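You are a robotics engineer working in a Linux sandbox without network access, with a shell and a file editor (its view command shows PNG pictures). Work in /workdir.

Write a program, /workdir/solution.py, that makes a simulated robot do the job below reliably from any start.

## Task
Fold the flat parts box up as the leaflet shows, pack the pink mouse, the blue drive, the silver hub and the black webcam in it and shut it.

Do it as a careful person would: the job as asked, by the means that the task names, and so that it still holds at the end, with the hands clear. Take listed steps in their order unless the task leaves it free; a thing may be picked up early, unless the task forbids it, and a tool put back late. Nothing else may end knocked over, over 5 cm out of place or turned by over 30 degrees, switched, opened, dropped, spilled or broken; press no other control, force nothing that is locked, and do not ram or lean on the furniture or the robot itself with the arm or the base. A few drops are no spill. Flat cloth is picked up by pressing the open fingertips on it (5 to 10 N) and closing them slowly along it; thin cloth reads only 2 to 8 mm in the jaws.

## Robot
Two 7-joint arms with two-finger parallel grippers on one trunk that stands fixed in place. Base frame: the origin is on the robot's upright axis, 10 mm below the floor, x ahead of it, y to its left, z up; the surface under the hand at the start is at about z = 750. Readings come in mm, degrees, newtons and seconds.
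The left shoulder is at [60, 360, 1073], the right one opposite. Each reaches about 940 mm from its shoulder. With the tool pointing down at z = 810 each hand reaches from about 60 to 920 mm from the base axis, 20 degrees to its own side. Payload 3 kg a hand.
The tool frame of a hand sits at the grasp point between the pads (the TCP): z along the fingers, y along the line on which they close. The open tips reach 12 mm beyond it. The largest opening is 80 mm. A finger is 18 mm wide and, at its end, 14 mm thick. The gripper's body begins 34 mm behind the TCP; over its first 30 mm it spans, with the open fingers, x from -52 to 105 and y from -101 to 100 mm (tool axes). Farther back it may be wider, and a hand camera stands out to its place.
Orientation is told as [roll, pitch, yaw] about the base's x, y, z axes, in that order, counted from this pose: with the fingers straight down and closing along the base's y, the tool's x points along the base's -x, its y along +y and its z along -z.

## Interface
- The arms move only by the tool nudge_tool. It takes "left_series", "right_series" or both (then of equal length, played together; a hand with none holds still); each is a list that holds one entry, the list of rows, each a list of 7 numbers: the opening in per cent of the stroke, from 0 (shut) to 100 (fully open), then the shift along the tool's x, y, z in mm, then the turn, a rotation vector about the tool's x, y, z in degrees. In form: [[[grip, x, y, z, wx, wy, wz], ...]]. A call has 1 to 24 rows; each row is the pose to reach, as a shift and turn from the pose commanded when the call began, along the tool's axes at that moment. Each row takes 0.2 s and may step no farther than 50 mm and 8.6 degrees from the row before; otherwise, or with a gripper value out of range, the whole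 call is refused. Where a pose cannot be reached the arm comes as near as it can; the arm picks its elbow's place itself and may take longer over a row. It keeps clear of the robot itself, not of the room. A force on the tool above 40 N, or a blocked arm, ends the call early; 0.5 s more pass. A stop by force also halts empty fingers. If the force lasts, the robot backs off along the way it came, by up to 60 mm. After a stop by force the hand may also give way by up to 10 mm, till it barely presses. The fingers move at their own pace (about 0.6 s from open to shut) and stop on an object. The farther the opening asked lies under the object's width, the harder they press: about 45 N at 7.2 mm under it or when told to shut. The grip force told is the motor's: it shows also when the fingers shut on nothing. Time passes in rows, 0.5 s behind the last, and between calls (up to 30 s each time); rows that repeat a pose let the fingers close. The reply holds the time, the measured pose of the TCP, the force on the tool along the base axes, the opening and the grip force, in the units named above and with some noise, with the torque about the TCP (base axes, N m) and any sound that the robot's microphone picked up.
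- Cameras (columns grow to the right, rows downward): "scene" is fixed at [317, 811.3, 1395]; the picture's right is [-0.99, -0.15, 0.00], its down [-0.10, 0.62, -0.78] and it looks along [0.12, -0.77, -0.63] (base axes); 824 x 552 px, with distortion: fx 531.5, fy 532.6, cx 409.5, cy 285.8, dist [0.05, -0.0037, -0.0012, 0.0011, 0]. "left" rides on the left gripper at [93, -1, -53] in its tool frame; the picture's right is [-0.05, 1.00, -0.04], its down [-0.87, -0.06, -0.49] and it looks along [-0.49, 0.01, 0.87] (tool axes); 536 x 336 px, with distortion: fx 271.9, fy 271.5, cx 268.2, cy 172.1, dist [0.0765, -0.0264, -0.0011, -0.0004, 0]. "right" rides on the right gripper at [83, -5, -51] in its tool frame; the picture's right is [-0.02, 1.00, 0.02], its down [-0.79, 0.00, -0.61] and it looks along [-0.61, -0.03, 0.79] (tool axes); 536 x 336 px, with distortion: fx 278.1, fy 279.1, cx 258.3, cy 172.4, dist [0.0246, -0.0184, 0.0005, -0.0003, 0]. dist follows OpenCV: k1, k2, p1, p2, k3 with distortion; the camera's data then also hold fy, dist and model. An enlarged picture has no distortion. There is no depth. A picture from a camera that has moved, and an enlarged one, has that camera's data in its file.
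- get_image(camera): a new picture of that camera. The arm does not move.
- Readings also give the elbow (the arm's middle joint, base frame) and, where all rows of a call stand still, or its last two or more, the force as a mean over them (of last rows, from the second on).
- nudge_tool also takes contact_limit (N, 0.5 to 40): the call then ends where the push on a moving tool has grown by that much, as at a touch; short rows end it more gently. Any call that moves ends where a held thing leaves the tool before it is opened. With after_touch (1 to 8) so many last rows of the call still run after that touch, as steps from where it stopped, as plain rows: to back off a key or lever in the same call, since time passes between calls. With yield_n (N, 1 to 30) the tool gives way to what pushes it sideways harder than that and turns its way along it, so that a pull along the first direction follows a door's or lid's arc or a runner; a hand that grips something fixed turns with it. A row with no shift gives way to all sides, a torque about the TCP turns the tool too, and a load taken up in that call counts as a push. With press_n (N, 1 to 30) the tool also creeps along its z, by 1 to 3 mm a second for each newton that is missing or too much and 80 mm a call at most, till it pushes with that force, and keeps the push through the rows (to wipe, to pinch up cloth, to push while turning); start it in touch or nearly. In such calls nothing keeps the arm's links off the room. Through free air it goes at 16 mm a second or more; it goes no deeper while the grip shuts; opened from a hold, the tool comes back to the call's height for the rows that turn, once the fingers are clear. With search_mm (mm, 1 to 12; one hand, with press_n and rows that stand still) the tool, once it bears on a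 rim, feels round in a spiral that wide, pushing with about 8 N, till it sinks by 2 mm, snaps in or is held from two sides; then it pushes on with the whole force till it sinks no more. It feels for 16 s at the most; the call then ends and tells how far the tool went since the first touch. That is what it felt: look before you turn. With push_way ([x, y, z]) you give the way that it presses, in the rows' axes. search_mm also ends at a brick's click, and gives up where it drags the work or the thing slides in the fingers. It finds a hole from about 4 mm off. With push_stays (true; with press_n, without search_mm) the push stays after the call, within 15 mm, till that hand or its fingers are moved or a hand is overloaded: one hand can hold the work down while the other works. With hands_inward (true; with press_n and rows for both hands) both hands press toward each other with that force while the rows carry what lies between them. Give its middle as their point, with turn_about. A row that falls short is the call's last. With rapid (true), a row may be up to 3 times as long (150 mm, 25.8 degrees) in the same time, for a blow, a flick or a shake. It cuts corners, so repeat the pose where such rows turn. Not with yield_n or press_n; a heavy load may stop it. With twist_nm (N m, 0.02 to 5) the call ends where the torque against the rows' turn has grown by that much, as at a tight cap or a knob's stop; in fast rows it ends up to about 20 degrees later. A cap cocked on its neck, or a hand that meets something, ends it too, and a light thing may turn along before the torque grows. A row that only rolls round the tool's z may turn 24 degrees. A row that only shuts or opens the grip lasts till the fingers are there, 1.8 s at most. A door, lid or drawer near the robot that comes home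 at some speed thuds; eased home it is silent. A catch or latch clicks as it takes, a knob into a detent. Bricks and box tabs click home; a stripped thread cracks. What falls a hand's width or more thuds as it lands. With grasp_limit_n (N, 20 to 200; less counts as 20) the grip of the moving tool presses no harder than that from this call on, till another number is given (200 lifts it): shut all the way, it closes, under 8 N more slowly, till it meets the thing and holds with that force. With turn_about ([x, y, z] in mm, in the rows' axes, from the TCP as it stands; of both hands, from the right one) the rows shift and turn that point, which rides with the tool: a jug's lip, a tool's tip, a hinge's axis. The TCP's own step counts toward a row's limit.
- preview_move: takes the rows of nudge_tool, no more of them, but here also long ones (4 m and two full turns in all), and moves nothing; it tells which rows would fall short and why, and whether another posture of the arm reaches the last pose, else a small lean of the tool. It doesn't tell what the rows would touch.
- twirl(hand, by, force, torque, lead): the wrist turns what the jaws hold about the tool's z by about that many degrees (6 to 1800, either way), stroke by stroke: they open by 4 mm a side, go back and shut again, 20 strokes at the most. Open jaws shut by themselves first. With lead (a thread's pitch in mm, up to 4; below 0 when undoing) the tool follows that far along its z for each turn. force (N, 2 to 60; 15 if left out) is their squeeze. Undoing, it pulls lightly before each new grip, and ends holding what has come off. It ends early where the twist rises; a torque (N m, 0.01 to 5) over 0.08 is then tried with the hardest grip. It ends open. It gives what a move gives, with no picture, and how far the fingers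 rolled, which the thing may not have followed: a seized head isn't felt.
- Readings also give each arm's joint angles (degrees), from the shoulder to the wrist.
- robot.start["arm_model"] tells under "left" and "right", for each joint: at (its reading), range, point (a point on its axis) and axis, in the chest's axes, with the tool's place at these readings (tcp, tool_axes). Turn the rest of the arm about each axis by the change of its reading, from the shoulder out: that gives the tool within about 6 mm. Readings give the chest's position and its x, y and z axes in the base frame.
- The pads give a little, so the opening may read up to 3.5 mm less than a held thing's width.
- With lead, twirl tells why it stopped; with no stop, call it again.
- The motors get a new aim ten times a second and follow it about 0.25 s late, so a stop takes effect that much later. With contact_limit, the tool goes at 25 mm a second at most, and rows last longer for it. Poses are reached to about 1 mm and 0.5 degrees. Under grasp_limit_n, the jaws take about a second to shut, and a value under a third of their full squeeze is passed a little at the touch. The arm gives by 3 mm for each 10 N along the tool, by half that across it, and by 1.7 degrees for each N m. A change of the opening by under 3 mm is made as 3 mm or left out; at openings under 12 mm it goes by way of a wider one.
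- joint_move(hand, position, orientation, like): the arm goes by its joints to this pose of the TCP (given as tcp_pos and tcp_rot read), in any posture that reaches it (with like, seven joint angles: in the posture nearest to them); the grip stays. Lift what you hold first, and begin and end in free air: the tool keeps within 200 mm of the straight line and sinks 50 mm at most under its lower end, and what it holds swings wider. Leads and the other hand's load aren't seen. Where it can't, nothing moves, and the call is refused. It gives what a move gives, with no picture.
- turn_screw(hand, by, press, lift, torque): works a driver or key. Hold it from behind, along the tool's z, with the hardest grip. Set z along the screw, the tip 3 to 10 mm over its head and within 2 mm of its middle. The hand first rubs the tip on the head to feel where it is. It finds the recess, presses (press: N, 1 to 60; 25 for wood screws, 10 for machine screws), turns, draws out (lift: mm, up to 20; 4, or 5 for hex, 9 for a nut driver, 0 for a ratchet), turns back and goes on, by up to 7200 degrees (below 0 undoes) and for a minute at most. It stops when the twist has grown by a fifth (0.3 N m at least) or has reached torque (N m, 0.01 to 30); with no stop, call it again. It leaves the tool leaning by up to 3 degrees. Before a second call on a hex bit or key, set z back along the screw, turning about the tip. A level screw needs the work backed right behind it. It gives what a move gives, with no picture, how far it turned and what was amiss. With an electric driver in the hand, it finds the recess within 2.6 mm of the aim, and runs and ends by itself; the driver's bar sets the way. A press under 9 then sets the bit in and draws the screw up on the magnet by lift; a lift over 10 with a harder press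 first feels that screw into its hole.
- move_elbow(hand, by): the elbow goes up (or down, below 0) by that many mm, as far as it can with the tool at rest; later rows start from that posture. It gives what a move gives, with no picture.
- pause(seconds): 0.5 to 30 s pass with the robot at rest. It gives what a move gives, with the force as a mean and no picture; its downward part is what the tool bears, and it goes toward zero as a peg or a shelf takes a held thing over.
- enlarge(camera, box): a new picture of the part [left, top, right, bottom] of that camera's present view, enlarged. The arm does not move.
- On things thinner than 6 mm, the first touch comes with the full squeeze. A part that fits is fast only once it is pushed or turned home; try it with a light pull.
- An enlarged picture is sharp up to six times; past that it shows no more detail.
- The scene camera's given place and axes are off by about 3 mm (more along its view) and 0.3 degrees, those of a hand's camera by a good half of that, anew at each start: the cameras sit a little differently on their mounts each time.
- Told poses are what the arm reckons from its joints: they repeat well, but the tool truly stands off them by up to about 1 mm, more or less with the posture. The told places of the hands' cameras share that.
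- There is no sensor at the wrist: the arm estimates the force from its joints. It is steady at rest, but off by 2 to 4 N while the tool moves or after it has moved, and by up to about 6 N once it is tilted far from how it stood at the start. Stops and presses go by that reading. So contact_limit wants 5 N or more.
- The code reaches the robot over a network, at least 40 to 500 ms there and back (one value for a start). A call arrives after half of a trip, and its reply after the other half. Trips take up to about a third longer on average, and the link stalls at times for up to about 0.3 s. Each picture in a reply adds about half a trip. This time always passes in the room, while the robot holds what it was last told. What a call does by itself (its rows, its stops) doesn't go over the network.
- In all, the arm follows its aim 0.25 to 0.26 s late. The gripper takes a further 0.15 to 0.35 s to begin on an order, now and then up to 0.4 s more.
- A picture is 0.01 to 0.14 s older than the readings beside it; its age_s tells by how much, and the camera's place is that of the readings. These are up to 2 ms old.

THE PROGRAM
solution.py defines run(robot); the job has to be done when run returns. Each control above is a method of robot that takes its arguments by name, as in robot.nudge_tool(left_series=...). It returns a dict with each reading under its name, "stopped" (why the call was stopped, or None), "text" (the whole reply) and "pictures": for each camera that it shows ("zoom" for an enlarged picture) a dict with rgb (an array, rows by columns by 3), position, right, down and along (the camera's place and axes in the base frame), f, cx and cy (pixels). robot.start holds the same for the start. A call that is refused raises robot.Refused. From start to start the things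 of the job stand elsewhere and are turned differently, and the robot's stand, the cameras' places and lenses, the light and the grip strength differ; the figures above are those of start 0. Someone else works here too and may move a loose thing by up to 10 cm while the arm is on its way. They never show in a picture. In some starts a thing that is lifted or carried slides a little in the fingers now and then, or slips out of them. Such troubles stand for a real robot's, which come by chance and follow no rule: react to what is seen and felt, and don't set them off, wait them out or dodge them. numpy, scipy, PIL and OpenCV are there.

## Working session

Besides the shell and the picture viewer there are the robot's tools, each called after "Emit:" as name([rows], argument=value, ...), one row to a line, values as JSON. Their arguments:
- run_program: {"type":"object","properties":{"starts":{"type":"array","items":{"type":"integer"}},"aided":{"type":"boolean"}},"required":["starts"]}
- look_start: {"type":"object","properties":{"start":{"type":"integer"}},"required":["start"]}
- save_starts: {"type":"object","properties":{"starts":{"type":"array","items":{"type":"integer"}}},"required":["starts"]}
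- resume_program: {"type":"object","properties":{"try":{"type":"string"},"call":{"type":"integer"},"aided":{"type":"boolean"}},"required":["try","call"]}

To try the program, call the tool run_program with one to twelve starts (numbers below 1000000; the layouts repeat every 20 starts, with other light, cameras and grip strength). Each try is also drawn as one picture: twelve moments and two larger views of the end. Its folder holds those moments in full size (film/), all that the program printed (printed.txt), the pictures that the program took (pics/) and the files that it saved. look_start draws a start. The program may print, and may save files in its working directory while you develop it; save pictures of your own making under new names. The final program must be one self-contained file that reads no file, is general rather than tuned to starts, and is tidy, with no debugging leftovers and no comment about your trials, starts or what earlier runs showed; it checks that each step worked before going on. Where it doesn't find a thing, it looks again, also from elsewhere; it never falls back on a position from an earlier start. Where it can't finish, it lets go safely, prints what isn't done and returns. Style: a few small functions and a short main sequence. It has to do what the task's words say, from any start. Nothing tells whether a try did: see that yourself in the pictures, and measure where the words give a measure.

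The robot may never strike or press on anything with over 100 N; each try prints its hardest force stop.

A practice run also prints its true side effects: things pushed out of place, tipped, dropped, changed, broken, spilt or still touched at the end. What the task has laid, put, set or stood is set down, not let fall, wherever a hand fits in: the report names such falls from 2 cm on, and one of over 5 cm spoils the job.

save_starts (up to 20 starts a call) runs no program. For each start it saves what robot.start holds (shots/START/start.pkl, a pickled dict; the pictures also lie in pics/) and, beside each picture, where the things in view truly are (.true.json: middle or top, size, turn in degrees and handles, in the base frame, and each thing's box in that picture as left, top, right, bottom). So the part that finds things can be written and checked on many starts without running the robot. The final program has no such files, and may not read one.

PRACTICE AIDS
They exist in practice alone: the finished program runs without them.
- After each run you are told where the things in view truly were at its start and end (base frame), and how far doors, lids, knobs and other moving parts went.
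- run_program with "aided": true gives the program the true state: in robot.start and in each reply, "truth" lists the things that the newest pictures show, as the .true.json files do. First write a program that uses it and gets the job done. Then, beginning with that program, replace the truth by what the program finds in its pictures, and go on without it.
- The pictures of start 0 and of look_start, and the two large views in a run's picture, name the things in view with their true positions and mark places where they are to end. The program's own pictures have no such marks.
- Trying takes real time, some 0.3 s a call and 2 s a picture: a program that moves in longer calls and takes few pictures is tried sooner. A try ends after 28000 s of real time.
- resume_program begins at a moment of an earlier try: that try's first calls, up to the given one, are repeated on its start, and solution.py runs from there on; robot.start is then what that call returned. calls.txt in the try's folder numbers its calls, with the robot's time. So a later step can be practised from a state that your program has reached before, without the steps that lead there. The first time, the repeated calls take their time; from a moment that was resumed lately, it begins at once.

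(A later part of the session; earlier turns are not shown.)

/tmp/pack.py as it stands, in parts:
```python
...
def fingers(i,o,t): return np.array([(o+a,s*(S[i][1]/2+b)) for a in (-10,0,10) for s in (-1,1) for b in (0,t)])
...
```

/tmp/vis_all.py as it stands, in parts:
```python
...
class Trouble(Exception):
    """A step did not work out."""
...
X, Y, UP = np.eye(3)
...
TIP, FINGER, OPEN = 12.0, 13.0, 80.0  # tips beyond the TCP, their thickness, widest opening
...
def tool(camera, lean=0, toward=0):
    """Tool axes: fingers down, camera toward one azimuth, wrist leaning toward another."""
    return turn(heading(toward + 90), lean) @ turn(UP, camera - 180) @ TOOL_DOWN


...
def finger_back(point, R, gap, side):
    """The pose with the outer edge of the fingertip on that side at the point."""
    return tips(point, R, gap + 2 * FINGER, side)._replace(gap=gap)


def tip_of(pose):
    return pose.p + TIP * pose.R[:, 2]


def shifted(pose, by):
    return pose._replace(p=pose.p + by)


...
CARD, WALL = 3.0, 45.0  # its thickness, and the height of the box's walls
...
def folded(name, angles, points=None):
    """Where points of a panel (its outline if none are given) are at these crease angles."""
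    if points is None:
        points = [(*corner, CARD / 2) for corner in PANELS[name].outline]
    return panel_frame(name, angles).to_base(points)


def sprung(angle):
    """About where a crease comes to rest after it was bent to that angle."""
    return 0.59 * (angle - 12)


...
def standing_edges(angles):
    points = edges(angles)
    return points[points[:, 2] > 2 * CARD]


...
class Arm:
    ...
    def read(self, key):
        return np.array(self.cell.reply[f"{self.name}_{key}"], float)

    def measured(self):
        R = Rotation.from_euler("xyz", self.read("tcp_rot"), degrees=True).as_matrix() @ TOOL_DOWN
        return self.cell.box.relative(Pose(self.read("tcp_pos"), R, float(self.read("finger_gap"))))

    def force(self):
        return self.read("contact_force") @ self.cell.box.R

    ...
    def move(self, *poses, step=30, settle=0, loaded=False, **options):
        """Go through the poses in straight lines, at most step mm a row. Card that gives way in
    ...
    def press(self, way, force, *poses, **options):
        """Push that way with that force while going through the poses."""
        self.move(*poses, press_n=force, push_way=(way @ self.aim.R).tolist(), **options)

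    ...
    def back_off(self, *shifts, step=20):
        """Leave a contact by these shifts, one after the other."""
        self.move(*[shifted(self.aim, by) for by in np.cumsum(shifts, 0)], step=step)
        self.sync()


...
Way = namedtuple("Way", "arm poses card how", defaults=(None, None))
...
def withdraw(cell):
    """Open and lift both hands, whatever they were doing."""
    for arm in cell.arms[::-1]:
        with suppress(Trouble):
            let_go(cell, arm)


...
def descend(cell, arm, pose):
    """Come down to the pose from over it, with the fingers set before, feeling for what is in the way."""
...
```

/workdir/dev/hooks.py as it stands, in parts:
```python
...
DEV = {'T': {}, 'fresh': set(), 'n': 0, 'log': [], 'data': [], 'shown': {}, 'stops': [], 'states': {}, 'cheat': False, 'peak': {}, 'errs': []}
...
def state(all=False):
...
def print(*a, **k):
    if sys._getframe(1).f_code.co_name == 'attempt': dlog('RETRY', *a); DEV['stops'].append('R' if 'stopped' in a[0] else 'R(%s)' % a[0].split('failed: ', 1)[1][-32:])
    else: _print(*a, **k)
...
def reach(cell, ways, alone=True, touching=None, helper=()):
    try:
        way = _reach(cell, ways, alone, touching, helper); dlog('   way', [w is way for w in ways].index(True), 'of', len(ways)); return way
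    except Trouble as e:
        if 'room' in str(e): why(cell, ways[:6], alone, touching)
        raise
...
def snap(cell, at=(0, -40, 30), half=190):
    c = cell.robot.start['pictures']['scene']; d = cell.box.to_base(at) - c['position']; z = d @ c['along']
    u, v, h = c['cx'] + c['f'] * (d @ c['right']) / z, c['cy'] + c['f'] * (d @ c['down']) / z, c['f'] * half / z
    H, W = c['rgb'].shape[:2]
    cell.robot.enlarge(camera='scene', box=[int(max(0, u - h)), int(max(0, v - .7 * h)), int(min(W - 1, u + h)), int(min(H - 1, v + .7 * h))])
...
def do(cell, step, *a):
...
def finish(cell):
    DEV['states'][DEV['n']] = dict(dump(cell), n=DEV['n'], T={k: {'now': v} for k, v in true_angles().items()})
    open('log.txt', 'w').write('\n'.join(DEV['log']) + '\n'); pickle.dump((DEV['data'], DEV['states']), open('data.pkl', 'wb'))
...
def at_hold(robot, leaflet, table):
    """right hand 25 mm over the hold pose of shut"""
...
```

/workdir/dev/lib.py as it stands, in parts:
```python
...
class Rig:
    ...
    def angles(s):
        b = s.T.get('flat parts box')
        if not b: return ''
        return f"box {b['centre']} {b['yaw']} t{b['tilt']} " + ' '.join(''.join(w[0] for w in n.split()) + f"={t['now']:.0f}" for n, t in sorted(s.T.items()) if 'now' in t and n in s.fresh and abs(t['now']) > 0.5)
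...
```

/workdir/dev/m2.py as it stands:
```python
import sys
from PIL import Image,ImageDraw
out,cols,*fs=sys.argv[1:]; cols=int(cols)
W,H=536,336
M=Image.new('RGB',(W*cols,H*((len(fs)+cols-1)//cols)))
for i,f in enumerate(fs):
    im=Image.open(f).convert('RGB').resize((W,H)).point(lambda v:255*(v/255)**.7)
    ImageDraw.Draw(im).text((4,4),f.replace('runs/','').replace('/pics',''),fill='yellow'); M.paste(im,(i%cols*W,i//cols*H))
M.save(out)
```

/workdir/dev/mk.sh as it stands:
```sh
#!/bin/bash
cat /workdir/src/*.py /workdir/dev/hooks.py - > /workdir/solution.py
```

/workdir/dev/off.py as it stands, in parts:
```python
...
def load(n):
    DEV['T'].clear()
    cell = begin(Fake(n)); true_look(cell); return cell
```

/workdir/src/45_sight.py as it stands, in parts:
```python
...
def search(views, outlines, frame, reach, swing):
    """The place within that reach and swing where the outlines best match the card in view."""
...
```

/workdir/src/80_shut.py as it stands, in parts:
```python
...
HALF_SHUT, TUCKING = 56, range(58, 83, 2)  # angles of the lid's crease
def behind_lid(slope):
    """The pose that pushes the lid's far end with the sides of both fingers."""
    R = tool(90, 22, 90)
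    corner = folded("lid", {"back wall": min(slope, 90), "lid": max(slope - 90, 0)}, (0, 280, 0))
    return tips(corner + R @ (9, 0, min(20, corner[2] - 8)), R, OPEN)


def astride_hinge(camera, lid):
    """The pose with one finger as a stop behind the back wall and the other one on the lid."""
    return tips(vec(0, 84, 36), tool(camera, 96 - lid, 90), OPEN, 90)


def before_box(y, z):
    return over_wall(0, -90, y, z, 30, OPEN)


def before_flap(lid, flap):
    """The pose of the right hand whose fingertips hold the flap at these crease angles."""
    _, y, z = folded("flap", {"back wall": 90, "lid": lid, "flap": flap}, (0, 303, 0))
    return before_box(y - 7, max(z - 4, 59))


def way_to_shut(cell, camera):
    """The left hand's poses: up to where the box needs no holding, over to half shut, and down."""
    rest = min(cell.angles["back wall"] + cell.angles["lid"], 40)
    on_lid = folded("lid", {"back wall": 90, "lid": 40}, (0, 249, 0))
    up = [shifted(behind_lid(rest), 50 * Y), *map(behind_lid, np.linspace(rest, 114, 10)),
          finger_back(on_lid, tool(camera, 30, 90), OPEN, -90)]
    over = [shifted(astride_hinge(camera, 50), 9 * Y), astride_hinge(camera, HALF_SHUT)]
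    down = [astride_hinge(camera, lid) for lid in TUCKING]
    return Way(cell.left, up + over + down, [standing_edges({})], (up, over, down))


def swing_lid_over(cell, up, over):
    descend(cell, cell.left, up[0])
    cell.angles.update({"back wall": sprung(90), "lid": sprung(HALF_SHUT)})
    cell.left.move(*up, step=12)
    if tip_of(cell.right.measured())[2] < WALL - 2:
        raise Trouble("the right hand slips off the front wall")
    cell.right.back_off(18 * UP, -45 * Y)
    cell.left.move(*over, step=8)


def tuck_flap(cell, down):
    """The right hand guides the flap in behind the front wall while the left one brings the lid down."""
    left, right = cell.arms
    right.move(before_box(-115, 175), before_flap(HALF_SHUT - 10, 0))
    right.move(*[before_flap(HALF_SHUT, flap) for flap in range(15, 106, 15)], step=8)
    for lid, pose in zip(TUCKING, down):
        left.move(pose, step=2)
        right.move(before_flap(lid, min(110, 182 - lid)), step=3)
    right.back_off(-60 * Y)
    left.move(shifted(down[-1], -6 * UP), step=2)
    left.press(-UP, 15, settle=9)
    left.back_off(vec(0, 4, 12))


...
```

Emit:
resume_program(try="143_start245", call=682, aided=true)

```text
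start 245: the program ran to its end; ended at 1200 s after 5 calls; force stops 0; side effects: sp box front is still touched; sp box roll is still touched; sp box lid is still touched; sp box flap is still touched; picture: runs/149_start245/film.png
truly, at the start (base frame, mm): flat parts box middle [512.0, 245.0, 739.0], turned -13.0 degrees; pink mouse middle [396.0, -223.0, 754.0], turned 66.0 degrees; flat parts box inside top [513.0, 247.0, 741.0], turned -13.0 degrees; blue drive middle [602.0, -51.0, 746.0], turned 83.0 degrees; silver hub middle [564.0, -283.0, 747.0], turned -108.0 degrees; black webcam middle [495.0, -42.0, 750.0], turned -64.0 degrees; flat parts box right side middle [633.0, 218.0, 739.0], turned to 0.0 degrees (shut 90.0, open 0.0); flat parts box front wall middle [489.0, 143.0, 739.0], turned to -0.0 degrees (shut 90.0, open 0.0); flat parts box back wall middle [535.0, 347.0, 739.0], turned to -0.0 degrees (shut 90.0, open 0.0); flat parts box wall top middle [484.0, 118.0, 739.0], turned to -0.0 degrees (shut 90.0, open 0.0); flat parts box right front ear middle [610.0, 113.0, 739.0], turned to -0.0 degrees (shut 90.0, open 0.0); flat parts box inner wall middle [478.0, 93.0, 739.0], turned to 0.0 degrees (shut 90.0, open 0.0); flat parts box right back ear middle [656.0, 319.0, 739.0], turned to 0.0 degrees (shut 90.0, open 0.0); flat parts box left side middle [391.0, 272.0, 739.0], turned to -0.0 degrees (shut 90.0, open 0.0); flat parts box left front ear middle [368.0, 168.0, 739.0], turned to -0.0 degrees (shut 90.0, open 0.0); flat parts box left back ear middle [414.0, 373.0, 739.0], turned to 0.0 degrees (shut 90.0, open 0.0)
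truly, at the end (base frame, mm): flat parts box middle [533.0, 150.0, 739.0], turned -12.0 degrees; pink mouse middle [478.0, 142.0, 757.0], turned 25.0 degrees; flat parts box wall top middle [517.0, 74.0, 785.0], turned to 85.6 degrees (shut 90.0, open 0.0); flat parts box lid flap middle [571.0, 324.0, 927.0], turned to 3.4 degrees (shut 90.0, open 0.0); flat parts box front wall middle [516.0, 70.0, 762.0], turned to 90.5 degrees (shut 90.0, open 0.0); flat parts box inner wall middle [518.0, 77.0, 763.0], turned to 93.5 degrees (shut 90.0, open 0.0); flat parts box lid middle [564.0, 291.0, 838.0], turned to 31.4 degrees (shut 90.0, open 0.0); flat parts box left front ear middle [445.0, 89.0, 762.0], turned to 90.1 degrees (shut 90.0, open 0.0); flat parts box left lid wing middle [467.0, 297.0, 847.0], turned to 93.6 degrees (shut 90.0, open 0.0); flat parts box right lid wing middle [654.0, 256.0, 847.0], turned to 94.1 degrees (shut 90.0, open 0.0); flat parts box right side middle [632.0, 128.0, 762.0], turned to 90.3 degrees (shut 90.0, open 0.0); flat parts box left side middle [434.0, 171.0, 762.0], turned to 90.1 degrees (shut 90.0, open 0.0); flat parts box back wall middle [554.0, 247.0, 753.0], turned to 37.5 degrees (shut 90.0, open 0.0); flat parts box right back ear middle [624.0, 211.0, 762.0], turned to 88.4 degrees (shut 90.0, open 0.0); flat parts box left back ear middle [476.0, 244.0, 762.0], turned to 86.4 degrees (shut 90.0, open 0.0); box leaflet middle [932.0, -3.0, 870.0], turned -100.0 degrees
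truly, parts that move: flat parts box right side turns from 90 (shut) to 0 (open) degrees: 0 at the start, 0 to 90.3 on the way, 90.3 at the end; flat parts box front wall turns from 90 (shut) to 0 (open) degrees: -0 at the start, -0 to 90.5 on the way, 90.5 at the end; flat parts box back wall turns from 90 (shut) to 0 (open) degrees: -0 at the start, -0 to 42.4 on the way, 37.5 at the end; flat parts box wall top turns from 90 (shut) to 0 (open) degrees: -0 at the start, -0 to 85.6 on the way, 85.6 at the end; flat parts box right front ear turns from 90 (shut) to 0 (open) degrees: -0 at the start, -0 to -0 on the way, -0 at the end; flat parts box inner wall turns from 90 (shut) to 0 (open) degrees: 0 at the start, 0 to 93.5 on the way, 93.5 at the end; flat parts box right back ear turns from 90 (shut) to 0 (open) degrees: 0 at the start, 0 to 88.4 on the way, 88.4 at the end; flat parts box left side turns from 90 (shut) to 0 (open) degrees: -0 at the start, -0 to 90.1 on the way, 90.1 at the end
{'wt': 86, 'f': 3, 'fw': 90, 'iw': 94, 'l': 31, 'lw': 94, 'rw': 94, 'rs': 90, 'ls': 90, 'bw': 38, 'rbe': 88, 'lbe': 86} [533.  150.  737.5] -12.0 0
left [  0.4 182.7 171. ] 89.80000000000001 [-2.8  6.1 10. ]
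right [  1.1 -82.4  61.6] -89.90000000000002 [-3.5 -6.3 17.6]
nominal L [(56, array([ 0. , 61.1, 70.9])), (70, array([ 0. , 53.3, 64.3])), (82, array([ 0. , 48.1, 57.3]))] R [(58, array([  0. , -67.5, 111. ])), (70, array([  0. , -76.6,  81.5])), (82, array([  0. , -83.5,  69.4]))]
[('left', array([  0.4, 178.2, 159.9])), ('right', array([  1.2, -76.4,  51.2]))]
bw=38 f=3 fw=90 iw=94 lbe=86 lfe=90 ls=90 lw=94 l=31 rbe=88 rs=90 rw=94 wt=86
```

```bash
cd /workdir && python dev/m2.py pics/f245b.png 2 runs/149_start245/pics/*.png
```

```text
(no output)
```

View /workdir/pics/f245b.png

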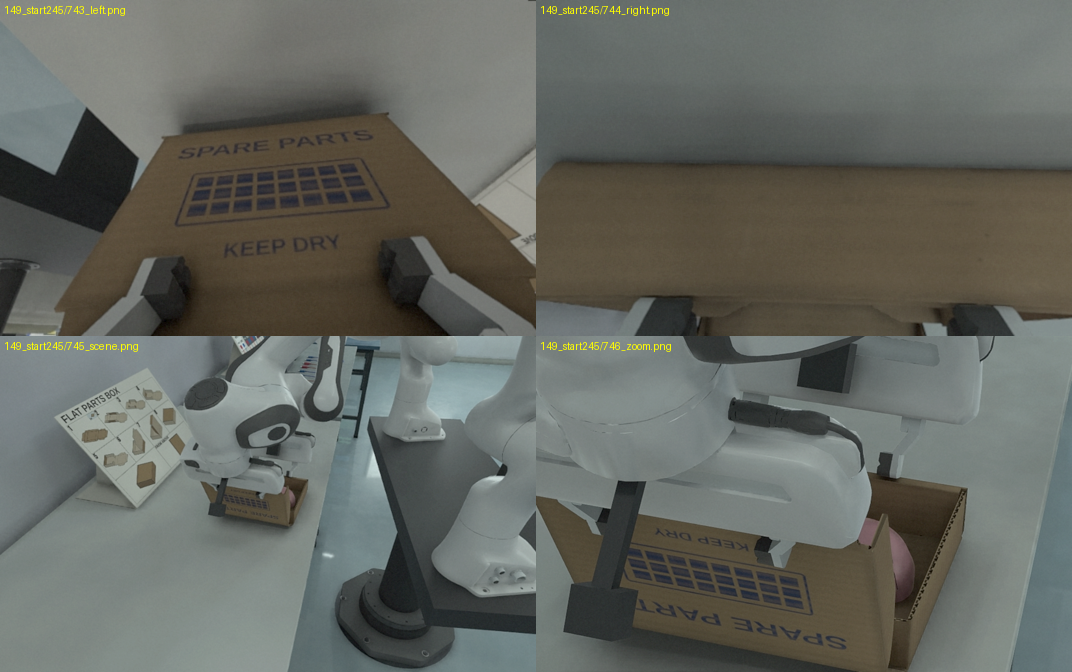

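```bash
cd /workdir && python - <<'E'
import pickle,glob,re
out=[]
for d in sorted(glob.glob('runs/12[4-7]_start*/')):
    try: D,S=pickle.load(open(d+'data.pkl','rb')); sm=open(d+'summary.txt').read()
    except Exception: continue
    m=re.search(r'@(\d+) shut',sm)
    if not m: continue
    s=S[int(m[1])]; T=s['T']
    out.append('%s T%.1f+%.1f f%.0f B%.1f+%.1f'%(d[5:-1].replace('_start',':')+'@'+m[1],T['back wall']['now'],T['lid']['now'],T.get('flap',{'now':-1})['now'],s['angles']['back wall'],s['angles']['lid']))
for i in range(0,len(out),2): print(' | '.join(out[i:i+2]))
E
sed -n '/^def match_box/,/^def /p' src/45_sight.py; grep -A12 "swing_lid" runs/127_start165/log.txt | head -8 | cut -c1-150
```

```text
124:101@722 T5.8+7.4 f55 B12.7+0.0 | 124:105@642 T9.7+-0.6 f55 B9.9+0.0
124:106@645 T10.4+-0.9 f56 B13.2+0.0 | 124:108@729 T9.6+-0.7 f55 B10.8+0.0
124:109@664 T9.3+-0.7 f55 B11.2+0.0 | 124:111@656 T9.9+-0.8 f56 B10.6+0.0
124:113@747 T5.8+7.4 f56 B13.6+0.0 | 124:115@634 T9.9+-0.7 f56 B11.5+0.0
124:116@698 T10.2+-0.7 f56 B10.0+0.0 | 124:119@636 T8.9+-0.8 f56 B10.1+0.0
125:120@737 T9.0+-0.8 f56 B10.4+0.0 | 125:121@705 T9.5+-0.7 f55 B12.9+0.0
125:122@640 T9.4+-0.7 f55 B9.6+0.0 | 125:123@644 T10.4+-1.1 f56 B13.2+0.0
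125:127@695 T9.0+-0.7 f56 B10.3+0.0 | 125:128@733 T9.2+-0.7 f56 B10.5+0.0
125:130@729 T9.8+-0.7 f56 B11.3+0.0 | 125:132@759 T9.7+-0.7 f56 B10.9+0.0
125:133@667 T9.6+-0.7 f56 B12.1+0.0 | 125:134@819 T9.3+-0.7 f56 B10.6+0.0
125:138@667 T9.1+-0.7 f56 B10.1+0.0 | 126:144@670 T9.7+-0.8 f55 B9.8+0.0
126:145@661 T9.8+-0.7 f56 B11.9+0.0 | 126:146@639 T9.8+-0.8 f56 B13.0+0.0
126:149@684 T9.2+-0.7 f56 B10.2+0.0 | 126:150@637 T9.6+-0.7 f56 B10.5+0.0
126:151@651 T9.5+-0.7 f55 B13.0+0.0 | 126:154@641 T10.1+-1.0 f56 B9.5+0.0
126:155@695 T9.3+-0.7 f56 B10.6+0.0 | 126:156@701 T9.3+-0.8 f55 B10.1+0.0
126:157@682 T9.6+-0.7 f55 B11.5+0.0 | 126:159@632 T9.1+-0.8 f56 B10.5+0.0
127:160@638 T9.5+-0.8 f55 B14.4+0.0 | 127:161@629 T9.2+-0.8 f55 B10.4+0.0
127:162@634 T10.1+-0.8 f56 B10.8+0.0 | 127:163@676 T10.7+-1.1 f55 B10.4+0.0
127:164@629 T9.5+-0.7 f55 B10.7+0.0 | 127:165@659 T9.3+-0.7 f55 B11.7+0.0
127:166@637 T9.5+-0.8 f56 B11.0+0.0 | 127:167@687 T9.2+-0.7 f56 B9.9+0.0
127:169@672 T9.4+-0.7 f56 B10.7+0.0 | 127:172@656 T9.1+-0.7 f55 B11.7+0.0
127:174@642 T10.1+-1.0 f56 B10.9+0.0 | 127:178@649 T8.7+-0.8 f56 B10.1+0.0
def match_box(views, frame, angles, loose):
    """Fit the box to the views from a place and crease angles that are about right, except for
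    those of the loose panels."""
    def fit_from(place):
        guess = dict(angles)
        for name in loose:
            guess[name] = gauge(views, place, guess, name, range(-44 if "ear" in name else 0, 98, 4))
        for name in free:
            nearby = guess[name] + vec(-14, -8, -3, 3, 8, 14)
            guess[name] = min(gauge(views, place, guess, name, nearby), 98)
        return refine(views, *refine(views, place, guess, free)[:2], free)

    free = [name for name in (COVER if angles["inner wall"] else PANELS) if angles[name] or name in loose]
    return max(map(fit_from, (frame, search(views, faces(angles), frame, 40, 8))), key=lambda fit: fit[2])


def calibrate(cell, views):
#675 swing_lid l -1,178,153 ln22 F2,3,-0 g80.2:0N oF-4,-1,17 l=6
#676 swing_lid l -1,36,141 ln26 F2,5,-1 g80.2:0N oF-4,-1,17 l=36
#677 swing_lid l -1,50,116 ln30 F1,2,1 g80.2:0N oF-4,0,17 bw=90 l=39
#678 swing_lid r 0,-115,61 ln30 F0,-2,-5 g80.2:0N  
#679 swing_lid l 0,54,62 ln40 F1,4,4 g80.2:0N  box+0,-7,+0.6 lbe=90 l=51
#680 tuck_flap r 0,-51,166 ln30 F2,-2,-3 g80.2:0N  box-1,-8,+0.6
#681 tuck_flap r 0,-63,106 ln30 F1,-6,-1 g80.2:0N  bw=85 f=92 l=64
#682 tuck_flap l 1,54,62 ln38 F4,6,1 g80.2:0N  
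```

```bash
cd /workdir && python - <<'E'
p='src/80_shut.py'; s=open(p).read()
s=s.replace('''    """The pose that pushes the lid's far end with the sides of both fingers."""
''','''    """The pose that pushes the lid's far end with the sides of both fingers, so deep that the
    flap's edge does not get under the gripper's body."""
''').replace("R @ (9, 0, min(20, corner[2] - 8))","R @ (9, 0, 21)")
s=s.replace('''rest = min(cell.angles["back wall"] + cell.angles["lid"], 40)''','''rest = np.clip(cell.angles["back wall"] + cell.angles["lid"] - 6, 8.5, 40)''')
open(p,'w').write(s)
E
cat >> dev/hooks.py <<'E'
def show(cell, tag, pic=False):
    if pic: snap(cell, (0, 0, 90), 190)
    print(tag, re.sub(r' ?(fw|iw|lbe|lfe|ls|rbe|rfe|rs|wt|lw|rw)=(8[5-9]|9[0-6])\b', '', state(True)), 'RF', cell.right.force().round(), 'LF', cell.left.force().round())
E
dev/mk.sh <<'E'
def run(robot):
    cell = at_hold(robot, (835, 13, -12), (384.5, 244, -8)); DEV['n'] = 674; DEV['step'] = 'x'
    left, right = cell.arms
    try:
        with suppress(Trouble): right.move(before_box(-78, 51), step=8, contact_limit=12)
        right.press(-UP, 18, settle=8, push_stays=True)
        up, over, down = reach(cell, [way_to_shut(cell, camera) for camera in (180, 0)], alone=False).how
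        descend(cell, left, up[0])
        for k, pose in enumerate(up[1:]): left.move(pose, step=12); show(cell, 'u%d' % k, k in (0, 1))
        for by in (36, 24, 12, 6): left.move(shifted(astride_hinge(180, 50), by * Y), step=8); show(cell, 'a%d' % by, by in (36, 6))
        right.back_off(18 * UP, -45 * Y); show(cell, 'off')
        left.move(over[-1], step=8); show(cell, 'over', True)
    except Exception as e: print('FAIL', traceback.format_exc()[-400:])
    finish(cell)
E
```

```text
(no output)
```

Emit:
resume_program(try="143_start245", call=674, aided=true)

```text
start 245: the program ran to its end; ended at 1221 s after 33 calls; force stops 0; side effects: sp box lid is still touched; picture: runs/150_start245/film.png
truly, at the start (base frame, mm): flat parts box middle [512.0, 245.0, 739.0], turned -13.0 degrees; pink mouse middle [396.0, -223.0, 754.0], turned 66.0 degrees; flat parts box inside top [513.0, 247.0, 741.0], turned -13.0 degrees; blue drive middle [602.0, -51.0, 746.0], turned 83.0 degrees; silver hub middle [564.0, -283.0, 747.0], turned -108.0 degrees; black webcam middle [495.0, -42.0, 750.0], turned -64.0 degrees; flat parts box right side middle [633.0, 218.0, 739.0], turned to 0.0 degrees (shut 90.0, open 0.0); flat parts box front wall middle [489.0, 143.0, 739.0], turned to -0.0 degrees (shut 90.0, open 0.0); flat parts box back wall middle [535.0, 347.0, 739.0], turned to -0.0 degrees (shut 90.0, open 0.0); flat parts box wall top middle [484.0, 118.0, 739.0], turned to -0.0 degrees (shut 90.0, open 0.0); flat parts box right front ear middle [610.0, 113.0, 739.0], turned to -0.0 degrees (shut 90.0, open 0.0); flat parts box inner wall middle [478.0, 93.0, 739.0], turned to 0.0 degrees (shut 90.0, open 0.0); flat parts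 box right back ear middle [656.0, 319.0, 739.0], turned to 0.0 degrees (shut 90.0, open 0.0); flat parts box left side middle [391.0, 272.0, 739.0], turned to -0.0 degrees (shut 90.0, open 0.0); flat parts box left front ear middle [368.0, 168.0, 739.0], turned to -0.0 degrees (shut 90.0, open 0.0); flat parts box left back ear middle [414.0, 373.0, 739.0], turned to 0.0 degrees (shut 90.0, open 0.0)
truly, at the end (base frame, mm): flat parts box middle [531.0, 145.0, 739.0], turned -12.0 degrees; pink mouse middle [476.0, 138.0, 757.0], turned 25.0 degrees; flat parts box inside top [532.0, 147.0, 741.0], turned -12.0 degrees; blue drive middle [521.0, 198.0, 749.0], turned 167.0 degrees; silver hub middle [590.0, 157.0, 750.0], turned -79.0 degrees; black webcam middle [544.0, 121.0, 753.0], turned -56.0 degrees; flat parts box wall top middle [515.0, 68.0, 785.0], turned to 85.5 degrees (shut 90.0, open 0.0); flat parts box back wall middle [549.0, 225.0, 762.0], turned to 90.6 degrees (shut 90.0, open 0.0); flat parts box lid middle [536.0, 166.0, 832.0], turned to 51.0 degrees (shut 90.0, open 0.0); flat parts box front wall middle [514.0, 65.0, 762.0], turned to 89.4 degrees (shut 90.0, open 0.0); flat parts box inner wall middle [515.0, 72.0, 763.0], turned to 93.5 degrees (shut 90.0, open 0.0); flat parts box left back ear middle [474.0, 238.0, 762.0], turned to 90.1 degrees (shut 90.0, open 0.0); flat parts box right back ear middle [622.0, 205.0, 762.0], turned to 90.1 degrees (shut 90.0, open 0.0); flat parts box lid flap middle [519.0, 90.0, 874.0], turned to 55.5 degrees (shut 90.0, open 0.0); flat parts box left lid wing middle [439.0, 173.0, 820.0], turned to 93.6 degrees (shut 90.0, open 0.0); flat parts box right lid wing middle [627.0, 133.0, 820.0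], turned to 94.1 degrees (shut 90.0, open 0.0)
truly, parts that move: flat parts box right side turns from 90 (shut) to 0 (open) degrees: 0 at the start, 0 to 90.3 on the way, 90.3 at the end; flat parts box front wall turns from 90 (shut) to 0 (open) degrees: -0 at the start, -0 to 90 on the way, 89.4 at the end; flat parts box back wall turns from 90 (shut) to 0 (open) degrees: -0 at the start, -0 to 90.6 on the way, 90.6 at the end; flat parts box wall top turns from 90 (shut) to 0 (open) degrees: -0 at the start, -0 to 85.5 on the way, 85.5 at the end; flat parts box right front ear turns from 90 (shut) to 0 (open) degrees: -0 at the start, -0 to -0 on the way, -0 at the end; flat parts box inner wall turns from 90 (shut) to 0 (open) degrees: 0 at the start, 0 to 93.5 on the way, 93.5 at the end; flat parts box right back ear turns from 90 (shut) to 0 (open) degrees: 0 at the start, 0 to 90.1 on the way, 90.1 at the end; flat parts box left side turns from 90 (shut) to 0 (open) degrees: -0 at the start, -0 to 90.1 on the way, 90.1 at the end
believed - true [ 0.2 -0.6  0.8] 360.0006049038018
bw=10 fw=89 iw=94 lbe=86 ls=90 lw=94 rbe=88 rs=90 wt=86
u0 bw=13 f=62 RF [-5. -3. 18.] LF [-1.  1.  1.]
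u1 bw=22 f=57 RF [-5. -3. 18.] LF [1. 0. 2.]
u2 bw=31 f=56 RF [-5. -3. 17.] LF [0. 0. 0.]
u3 bw=42 f=56 l=3 RF [-5. -3. 18.] LF [ 2.  0. -0.]
u4 bw=52 f=56 l=5 RF [-5. -3. 18.] LF [ 0. -0. -1.]
u5 bw=62 f=56 l=6 RF [-5. -2. 17.] LF [0. 0. 0.]
u6 bw=74 f=56 l=8 RF [-5. -2. 18.] LF [0. 1. 1.]
u7 bw=87 f=56 l=8 RF [-5. -3. 19.] LF [ 0.  1. -1.]
u8 bw=91 f=56 l=16 RF [-5. -2. 18.] LF [1. 1. 1.]
u9 bw=91 f=56 l=30 RF [-5. -3. 18.] LF [1. 1. 2.]
u10 bw=91 f=56 l=39 RF [-5. -3. 19.] LF [2. 1. 1.]
a36 bw=89 f=56 l=28 RF [-5. -4. 19.] LF [1. 0. 4.]
a24 bw=91 f=56 l=34 RF [-4. -3. 18.] LF [0. 2. 2.]
a12 bw=91 f=56 l=41 RF [-4. -3. 18.] LF [1. 3. 1.]
a6 bw=91 f=56 l=45 RF [-5. -3. 18.] LF [2. 2. 2.]
off bw=91 f=56 l=45 RF [-1. -1. -0.] LF [2. 1. 3.]
over box-0,-8,-0.0 bw=91 f=56 l=51 RF [-1. -0.  0.] LF [0. 1. 2.]
```

```bash
cd /workdir && python - <<'E'
p='src/80_shut.py'; s=open(p).read()
a=s.index('def way_to_shut'); b=s.index('def tuck_flap')
s=s[:a]+'''def way_to_shut(cell, camera):
    """The left hand's poses: up till the back wall stands, over to half shut, and down."""
    rest = np.clip(cell.angles["back wall"] + cell.angles["lid"] - 6, 8.5, 40)
    on_lid = folded("lid", {"back wall": 90, "lid": 40}, (0, 249, 0))
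    up = [shifted(behind_lid(rest), 50 * Y), *map(behind_lid, np.linspace(rest, 114, 10)),
          finger_back(on_lid, tool(camera, 30, 90), OPEN, -90),
          *[shifted(astride_hinge(camera, 50), behind * Y) for behind in (36, 7)]]
    over, *down = [astride_hinge(camera, lid) for lid in (HALF_SHUT, *TUCKING)]
    return Way(cell.left, [*up, over, *down], [standing_edges({})], (up, over, down))


def swing_lid_over(cell, up, over):
    descend(cell, cell.left, up[0])
    cell.angles.update({"back wall": sprung(90), "lid": sprung(HALF_SHUT)})
    cell.left.move(*up[:-2], step=12)
    cell.left.move(*up[-2:], step=8)
    if tip_of(cell.right.measured())[2] < WALL - 2:
        raise Trouble("the right hand slips off the front wall")
    cell.right.back_off(18 * UP, -45 * Y)
    cell.left.move(over, step=8)


'''+s[b:]
open(p,'w').write(s)
E
dev/mk.sh <<'E'
def run(robot):
    cell = at_hold(robot, (835, 13, -12), (384.5, 244, -8)); DEV['n'] = 674; DEV['step'] = 'x'
    left, right = cell.arms
    try:
        with suppress(Trouble): right.move(before_box(-78, 51), step=8, contact_limit=12)
        right.press(-UP, 18, settle=8, push_stays=True)
        up, over, down = reach(cell, [way_to_shut(cell, camera) for camera in (180, 0)], alone=False).how
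        swing_lid_over(cell, up, over); show(cell, 'over'); cell.angles['flap'] = 56
        right.move(before_box(-115, 175), before_flap(HALF_SHUT - 10, 0))
        right.move(*[before_flap(HALF_SHUT, flap) for flap in range(15, 106, 15)], step=8)
        for lid, pose in list(zip(TUCKING, down))[:10]:
            left.move(pose, step=2)
            right.move(before_flap(lid, min(110, 182 - lid)), step=3)
        show(cell, 'tucked'); withdraw(cell); show(cell, 'sprung', True); print('@', DEV['n'])
        do(cell, shut); show(cell, 'end', True)
    except Exception as e: print('FAIL', traceback.format_exc()[-300:])
    finish(cell)
E
```

```text
(no output)
```

Emit:
resume_program(try="143_start245", call=674, aided=true)

```text
start 245: the program ran to its end; ended at 1367 s after 127 calls; force stops 1, the hardest at 46 N; side effects: none; picture: runs/151_start245/film.png
truly, at the start (base frame, mm): flat parts box middle [512.0, 245.0, 739.0], turned -13.0 degrees; pink mouse middle [396.0, -223.0, 754.0], turned 66.0 degrees; flat parts box inside top [513.0, 247.0, 741.0], turned -13.0 degrees; blue drive middle [602.0, -51.0, 746.0], turned 83.0 degrees; silver hub middle [564.0, -283.0, 747.0], turned -108.0 degrees; black webcam middle [495.0, -42.0, 750.0], turned -64.0 degrees; flat parts box right side middle [633.0, 218.0, 739.0], turned to 0.0 degrees (shut 90.0, open 0.0); flat parts box front wall middle [489.0, 143.0, 739.0], turned to -0.0 degrees (shut 90.0, open 0.0); flat parts box back wall middle [535.0, 347.0, 739.0], turned to -0.0 degrees (shut 90.0, open 0.0); flat parts box wall top middle [484.0, 118.0, 739.0], turned to -0.0 degrees (shut 90.0, open 0.0); flat parts box right front ear middle [610.0, 113.0, 739.0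], turned to -0.0 degrees (shut 90.0, open 0.0); flat parts box inner wall middle [478.0, 93.0, 739.0], turned to 0.0 degrees (shut 90.0, open 0.0); flat parts box right back ear middle [656.0, 319.0, 739.0], turned to 0.0 degrees (shut 90.0, open 0.0); flat parts box left side middle [391.0, 272.0, 739.0], turned to -0.0 degrees (shut 90.0, open 0.0); flat parts box left front ear middle [368.0, 168.0, 739.0], turned to -0.0 degrees (shut 90.0, open 0.0); flat parts box left back ear middle [414.0, 373.0, 739.0], turned to 0.0 degrees (shut 90.0, open 0.0)
truly, at the end (base frame, mm): flat parts box middle [561.0, 146.0, 739.0], turned -16.0 degrees; flat parts box inside top [562.0, 148.0, 741.0], turned -16.0 degrees; flat parts box wall top middle [540.0, 71.0, 785.0], turned to 85.7 degrees (shut 90.0, open 0.0); flat parts box lid middle [563.0, 153.0, 781.0], turned to 95.1 degrees (shut 90.0, open 0.0); flat parts box left lid wing middle [469.0, 177.0, 764.0], turned to 90.0 degrees (shut 90.0, open 0.0); flat parts box left side middle [464.0, 174.0, 762.0], turned to 90.5 degrees (shut 90.0, open 0.0); flat parts box inner wall middle [541.0, 75.0, 763.0], turned to 93.4 degrees (shut 90.0, open 0.0); flat parts box front wall middle [539.0, 68.0, 762.0], turned to 89.4 degrees (shut 90.0, open 0.0); flat parts box lid flap middle [542.0, 79.0, 759.0], turned to 84.5 degrees (shut 90.0, open 0.0); flat parts box left back ear middle [509.0, 243.0, 761.0], turned to 89.4 degrees (shut 90.0, open 0.0); flat parts box back wall middle [583.0, 226.0, 762.0], turned to 87.3 degrees (shut 90.0, open 0.0); flat parts box right lid wing middle [656.0, 125.0, 764.0], turned to 90.2 degrees (shut 90.0, open 0.0); flat parts box right side middle [659.0, 119.0, 762.0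], turned to 90.6 degrees (shut 90.0, open 0.0)
truly, parts that move: flat parts box right side turns from 90 (shut) to 0 (open) degrees: 0 at the start, 0 to 90.6 on the way, 90.6 at the end; flat parts box front wall turns from 90 (shut) to 0 (open) degrees: -0 at the start, -0 to 90.3 on the way, 89.4 at the end; flat parts box back wall turns from 90 (shut) to 0 (open) degrees: -0 at the start, -0 to 90.6 on the way, 87.3 at the end; flat parts box wall top turns from 90 (shut) to 0 (open) degrees: -0 at the start, -0 to 85.7 on the way, 85.7 at the end; flat parts box right front ear turns from 90 (shut) to 0 (open) degrees: -0 at the start, -0 to -0 on the way, -0 at the end; flat parts box inner wall turns from 90 (shut) to 0 (open) degrees: 0 at the start, 0 to 93.5 on the way, 93.4 at the end; flat parts box right back ear turns from 90 (shut) to 0 (open) degrees: 0 at the start, 0 to 99.5 on the way, 89.4 at the end; flat parts box left side turns from 90 (shut) to 0 (open) degrees: -0 at the start, -0 to 90.5 on the way, 90.5 at the end
believed - true [ 0.2 -0.6  0.8] 360.0006049038018
bw=10 fw=89 iw=94 lbe=86 ls=90 lw=94 rbe=88 rs=90 wt=86
over box+0,-7,-0.0 bw=91 f=56 l=51 RF [-1. -1.  0.] LF [-1.  1.  2.]
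tucked bw=86 f=97 l=81 RF [-0. -4.  2.] LF [1. 4. 2.]
sprung box+0,-2,-0.0 bw=86 f=88 l=81 RF [-1. -1.  1.] LF [0. 0. 1.]
@ 712
@712 shut l=95 rw=90 e2l+51lw+59f-23rw+88,2!,2,shut89+91/0.96 #731 swing_lid 46 N  R 
end box+18,-1,-0.2 bw=87 f=84 l=95 RF [-2. -0.  1.] LF [ 1. -1.  1.]
```

```bash
cd /workdir && sed -n '/===== shut/,$p' runs/151_start245/log.txt | cut -c1-130 | head -56
```

```text
===== shut
#713 stand_by l -0,86,246 ln20 F1,-1,2 g80.0:0N  box+0,-2,-0.0
#714 stand_by l -168,340,280 ln0 F2,-3,0 g80.0:0N  box+0,-2,-0.0
#715 reach r -0,-76,268 ln9 F-1,-1,0 g80.0:0N  box+0,-2,-0.0
#716 reach r 0,-78,248 ln0 F-2,-2,1 g80.0:0N  box+0,-2,-0.0
   way 0 of 1
#718 views_ove r -0,-78,248 ln0 F-1,-2,1 g80.0:0N  box+0,-2,-0.0
#719 LOOK True {} box+1,+2,-0.4
#720 descend r -0,-77,153 ln30 F-2,-2,2 g80.0:0N  box+1,+2,-0.4
#721 descend r 0,-78,153 ln30 F-1,-2,2 g80.0:0N  box+1,+2,-0.4
#722 descend r 0,-78,76 ln30 F-1,-2,0 g80.0:0N  box+1,+2,-0.4
#723 descend r 0,-78,51 ln30 F-1,-1,2 g80.0:0N  box+1,+7,-0.4 bw=54 lbe=87 l=48
#724 hold_down r 0,-78,46 ln30 F-3,-2,18 g80.0:0N  box+1,+7,-0.4 bw=47 l=44
#725 reach l -0,285,154 ln22 F1,-0,2 g80.0:0N oF-4,-2,17 box+1,+7,-0.4
   way 0 of 2
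#726 descend l -0,285,153 ln22 F1,-0,2 g80.0:0N oF-4,-2,17 box+1,+7,-0.4
#727 descend l -0,285,153 ln22 F1,-0,2 g80.0:0N oF-4,-2,17 box+1,+7,-0.4
#728 descend l 0,285,131 ln22 F1,-0,2 g80.0:0N oF-4,-2,17 box+1,+8,-0.4
#729 descend l 1,285,105 ln22 F-0,-2,1 g80.0:0N oF-4,-2,17 box+1,+8,-0.4
#730 swing_lid l -0,86,177 ln22 F0,-0,0 g80.0:0N oF-3,-1,17 box+1,+8,-0.4 f=57 l=49
#731 swing_lid l -1,48,133 ln33 F0,3,7 g80.0:0N  box+12,+8,-4.4 bw=71 lbe=98 lw=91 l=60 rw=91
   !! stopped in row 22 (left hand): 46 N 
RETRY shut failed: the left arm stopped in row 22 (left hand): the force on the tool passed its limit at 46 N (the readings are fr
#732 rise r 2,-80,243 ln30 F0,-1,1 g80.0:0N  box+12,+8,-4.4 rbe=100
#733 rise l -2,46,243 ln32 F-1,-1,1 g80.0:0N  box+12,+8,-4.4 bw=51 lbe=87 l=48
#734 stand_by l -164,345,280 ln0 F1,-1,1 g80.0:0N  box+12,+8,-4.4
#735 reach r 1,-78,244 ln0 F-2,-1,1 g80.0:0N  box+12,+8,-4.4
   way 0 of 1
#737 views_ove r 1,-78,244 ln0 F-2,-1,1 g80.0:0N  box+12,+8,-4.4
#738 LOOK False {} box+0,+2,-0.2
#739 reach r -0,-78,242 ln0 F-2,-1,3 g80.0:0N  box+0,+2,-0.2
   way 0 of 1
#741 views_ove r -0,-78,243 ln0 F-3,-1,3 g80.0:0N  box+0,+2,-0.2
#742 LOOK True {} box+0,+2,-0.2
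#743 descend r 0,-78,243 ln30 F-2,-0,1 g80.0:0N  box+0,+2,-0.2
#744 descend r 0,-78,243 ln30 F-2,-0,1 g80.0:0N  box+0,+2,-0.2
#745 descend r 1,-78,75 ln30 F-2,1,3 g80.0:0N  box+0,+2,-0.2 rbe=90
#746 descend r 0,-78,51 ln30 F0,1,1 g80.0:0N  box+0,+2,-0.2
#747 hold_down r -0,-77,49 ln30 F-2,-1,18 g79.7:0N  box+0,+2,-0.2
#748 reach l 0,285,243 ln22 F0,-1,0 g80.0:0N oF-2,-1,18 box+0,+2,-0.2
   way 0 of 2
#749 descend l 0,285,243 ln22 F0,-1,0 g80.0:0N oF-2,-1,17 box+0,+2,-0.2
#750 descend l 0,285,243 ln22 F0,-1,0 g80.0:0N oF-2,-1,17 box+0,+2,-0.2
#751 descend l -0,284,130 ln22 F1,-2,0 g80.0:0N oF-2,-2,18 box+0,+2,-0.2
#752 descend l -0,285,106 ln22 F1,-1,1 g80.0:0N oF-2,-1,18 box+0,+2,-0.2
#753 swing_lid l -0,86,177 ln22 F1,-0,0 g80.0:0N oF-2,-1,18 box+0,+2,-0.2
#754 swing_lid l 0,51,116 ln30 F0,0,3 g80.0:0N oF5,-2,18 box+15,+4,-5.2 bw=75 lbe=96 l=60
#755 swing_lid l -0,64,65 ln46 F0,2,1 g80.0:0N oF5,-1,17 box+15,+4,-5.2 bw=86 lbe=89 l=54
#756 swing_lid r -0,-124,56 ln30 F-0,-2,1 g80.0:0N  box+14,+3,-5.2 f=53
#757 swing_lid l 0,54,62 ln40 F-0,0,2 g80.0:0N  box+13,-4,-5.2 l=61
#758 tuck_flap r 0,-52,166 ln30 F-1,-1,0 g80.0:0N  box+14,-5,-4.2 bw=84 l=63
#759 tuck_flap r 0,-61,107 ln30 F-3,-6,2 g80.0:0N  box+15,-3,-2.2 bw=82 f=102 l=64
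#760 tuck_flap l 0,54,62 ln38 F-0,3,3 g80.0:0N oF-3,-6,2 box+16,-3,-1.2
#761 tuck_flap r -0,-62,101 ln30 F-3,-6,2 g80.0:0N  box+17,-2,-1.2 l=66
#762 tuck_flap l -0,53,60 ln36 F-1,3,3 g80.0:0N oF-2,-7,2 box+17,-2,-0.2 l=68
#763 tuck_flap r 0,-64,96 ln30 F-3,-6,2 g80.0:0N  box+17,-2,-0.2
```

```bash
cd /workdir && python - <<'E'
p='src/80_shut.py'; s=open(p).read()
s=s.replace("R @ (9, 0, 21)","R @ (9, 0, np.interp(slope, (50, 80), (21, 38)))")
s=s.replace('''{"back wall": 90, "lid": 40}, (0, 249, 0))''','''{"back wall": 90, "lid": 30}, (0, 240, 0))''').replace("np.linspace(rest, 114, 10)","np.linspace(rest, 104, 9)")
open(p,'w').write(s)
E
cat > /tmp/retry.py <<'E'
_tuck = tuck_flap; CUTS = [7, 9]
def tuck_flap(cell, down):
    left, right = cell.arms; show(cell, 'over', True)
    if not CUTS: return _tuck(cell, down)
    right.move(before_box(-115, 175), before_flap(HALF_SHUT - 10, 0))
    right.move(*[before_flap(HALF_SHUT, flap) for flap in range(15, 106, 15)], step=8)
    for lid, pose in list(zip(TUCKING, down))[:CUTS.pop(0)]:
        left.move(pose, step=2)
        right.move(before_flap(lid, min(110, 182 - lid)), step=3)
    show(cell, 'cut'); raise Trouble('cut')
def run(robot):
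    cell = at_hold(robot, (835, 13, -12), (384.5, 244, -8)); DEV['n'] = 674; cell.angles['flap'] = 56
    try: do(cell, shut); show(cell, 'end', True)
    except Exception as e: print('FAIL', traceback.format_exc()[-300:])
    finish(cell)
E
dev/mk.sh < /tmp/retry.py
```

```text
(no output)
```

Emit:
resume_program(try="143_start245", call=674, aided=true)

```text
start 245: the program ran to its end; ended at 1396 s after 150 calls; force stops 0; side effects: none; picture: runs/152_start245/film.png
truly, at the start (base frame, mm): flat parts box middle [512.0, 245.0, 739.0], turned -13.0 degrees; pink mouse middle [396.0, -223.0, 754.0], turned 66.0 degrees; flat parts box inside top [513.0, 247.0, 741.0], turned -13.0 degrees; blue drive middle [602.0, -51.0, 746.0], turned 83.0 degrees; silver hub middle [564.0, -283.0, 747.0], turned -108.0 degrees; black webcam middle [495.0, -42.0, 750.0], turned -64.0 degrees; flat parts box right side middle [633.0, 218.0, 739.0], turned to 0.0 degrees (shut 90.0, open 0.0); flat parts box front wall middle [489.0, 143.0, 739.0], turned to -0.0 degrees (shut 90.0, open 0.0); flat parts box back wall middle [535.0, 347.0, 739.0], turned to -0.0 degrees (shut 90.0, open 0.0); flat parts box wall top middle [484.0, 118.0, 739.0], turned to -0.0 degrees (shut 90.0, open 0.0); flat parts box right front ear middle [610.0, 113.0, 739.0], turned to -0.0 degrees (shut 90.0, open 0.0); flat parts box inner wall middle [478.0, 93.0, 739.0], turned to 0.0 degrees (shut 90.0, open 0.0); flat parts box right back ear middle [656.0, 319.0, 739.0], turned to 0.0 degrees (shut 90.0, open 0.0); flat parts box left side middle [391.0, 272.0, 739.0], turned to -0.0 degrees (shut 90.0, open 0.0); flat parts box left front ear middle [368.0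, 168.0, 739.0], turned to -0.0 degrees (shut 90.0, open 0.0); flat parts box left back ear middle [414.0, 373.0, 739.0], turned to 0.0 degrees (shut 90.0, open 0.0)
truly, at the end (base frame, mm): flat parts box middle [533.0, 147.0, 739.0], turned -12.0 degrees; flat parts box inside top [533.0, 148.0, 741.0], turned -12.0 degrees; flat parts box wall top middle [517.0, 70.0, 785.0], turned to 85.7 degrees (shut 90.0, open 0.0); flat parts box lid middle [534.0, 154.0, 781.0], turned to 95.1 degrees (shut 90.0, open 0.0); flat parts box left lid wing middle [439.0, 171.0, 764.0], turned to 92.0 degrees (shut 90.0, open 0.0); flat parts box left side middle [434.0, 168.0, 762.0], turned to 90.0 degrees (shut 90.0, open 0.0); flat parts box inner wall middle [517.0, 73.0, 763.0], turned to 93.4 degrees (shut 90.0, open 0.0); flat parts box front wall middle [516.0, 67.0, 762.0], turned to 89.4 degrees (shut 90.0, open 0.0); flat parts box lid flap middle [518.0, 78.0, 759.0], turned to 84.4 degrees (shut 90.0, open 0.0); flat parts box left back ear middle [475.0, 239.0, 762.0], turned to 89.4 degrees (shut 90.0, open 0.0); flat parts box back wall middle [550.0, 227.0, 762.0], turned to 87.4 degrees (shut 90.0, open 0.0); flat parts box right lid wing middle [628.0, 131.0, 764.0], turned to 92.7 degrees (shut 90.0, open 0.0); flat parts box right side middle [632.0, 126.0, 762.0], turned to 90.3 degrees (shut 90.0, open 0.0)
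truly, parts that move: flat parts box right side turns from 90 (shut) to 0 (open) degrees: 0 at the start, 0 to 90.3 on the way, 90.3 at the end; flat parts box front wall turns from 90 (shut) to 0 (open) degrees: -0 at the start, -0 to 90.5 on the way, 89.4 at the end; flat parts box back wall turns from 90 (shut) to 0 (open) degrees: -0 at the start, -0 to 90.6 on the way, 87.4 at the end; flat parts box wall top turns from 90 (shut) to 0 (open) degrees: -0 at the start, -0 to 85.7 on the way, 85.7 at the end; flat parts box right front ear turns from 90 (shut) to 0 (open) degrees: -0 at the start, -0 to -0 on the way, -0 at the end; flat parts box inner wall turns from 90 (shut) to 0 (open) degrees: 0 at the start, 0 to 93.5 on the way, 93.4 at the end; flat parts box right back ear turns from 90 (shut) to 0 (open) degrees: 0 at the start, 0 to 90.1 on the way, 89.4 at the end; flat parts box left side turns from 90 (shut) to 0 (open) degrees: -0 at the start, -0 to 90.1 on the way, 90 at the end
believed - true [ 0.2 -0.6  0.8] 360.0006049038018
bw=10 fw=89 iw=94 lbe=86 ls=90 lw=94 rbe=88 rs=90 wt=86
over box+1,-7,+0.4 bw=91 f=56 l=51 RF [-1. -1.  1.] LF [-1.  0.  4.]
cut bw=85 f=101 l=76 RF [-1. -5.  3.] LF [1. 4. 1.]
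over box+1,-1,+0.1 bw=86 f=56 l=60 RF [-2. -2.  1.] LF [-0.  1.  0.]
cut box+2,+0,+0.1 bw=86 f=102 l=79 RF [ 0. -4. -0.] LF [-0.  4.  2.]
over box+1,-2,-0.0 bw=85 f=56 l=62 RF [-3. -0.  2.] LF [1. 1. 2.]
@674 shut bw=87 f=84 lbe=89 l=95 rw=93 e3,2,2,shut89+90/0.97 R(cut) R(cut) 
end box+1,-0,-0.0 bw=87 f=84 l=95 RF [-1. -2.  0.] LF [-0.  1.  0.]
```

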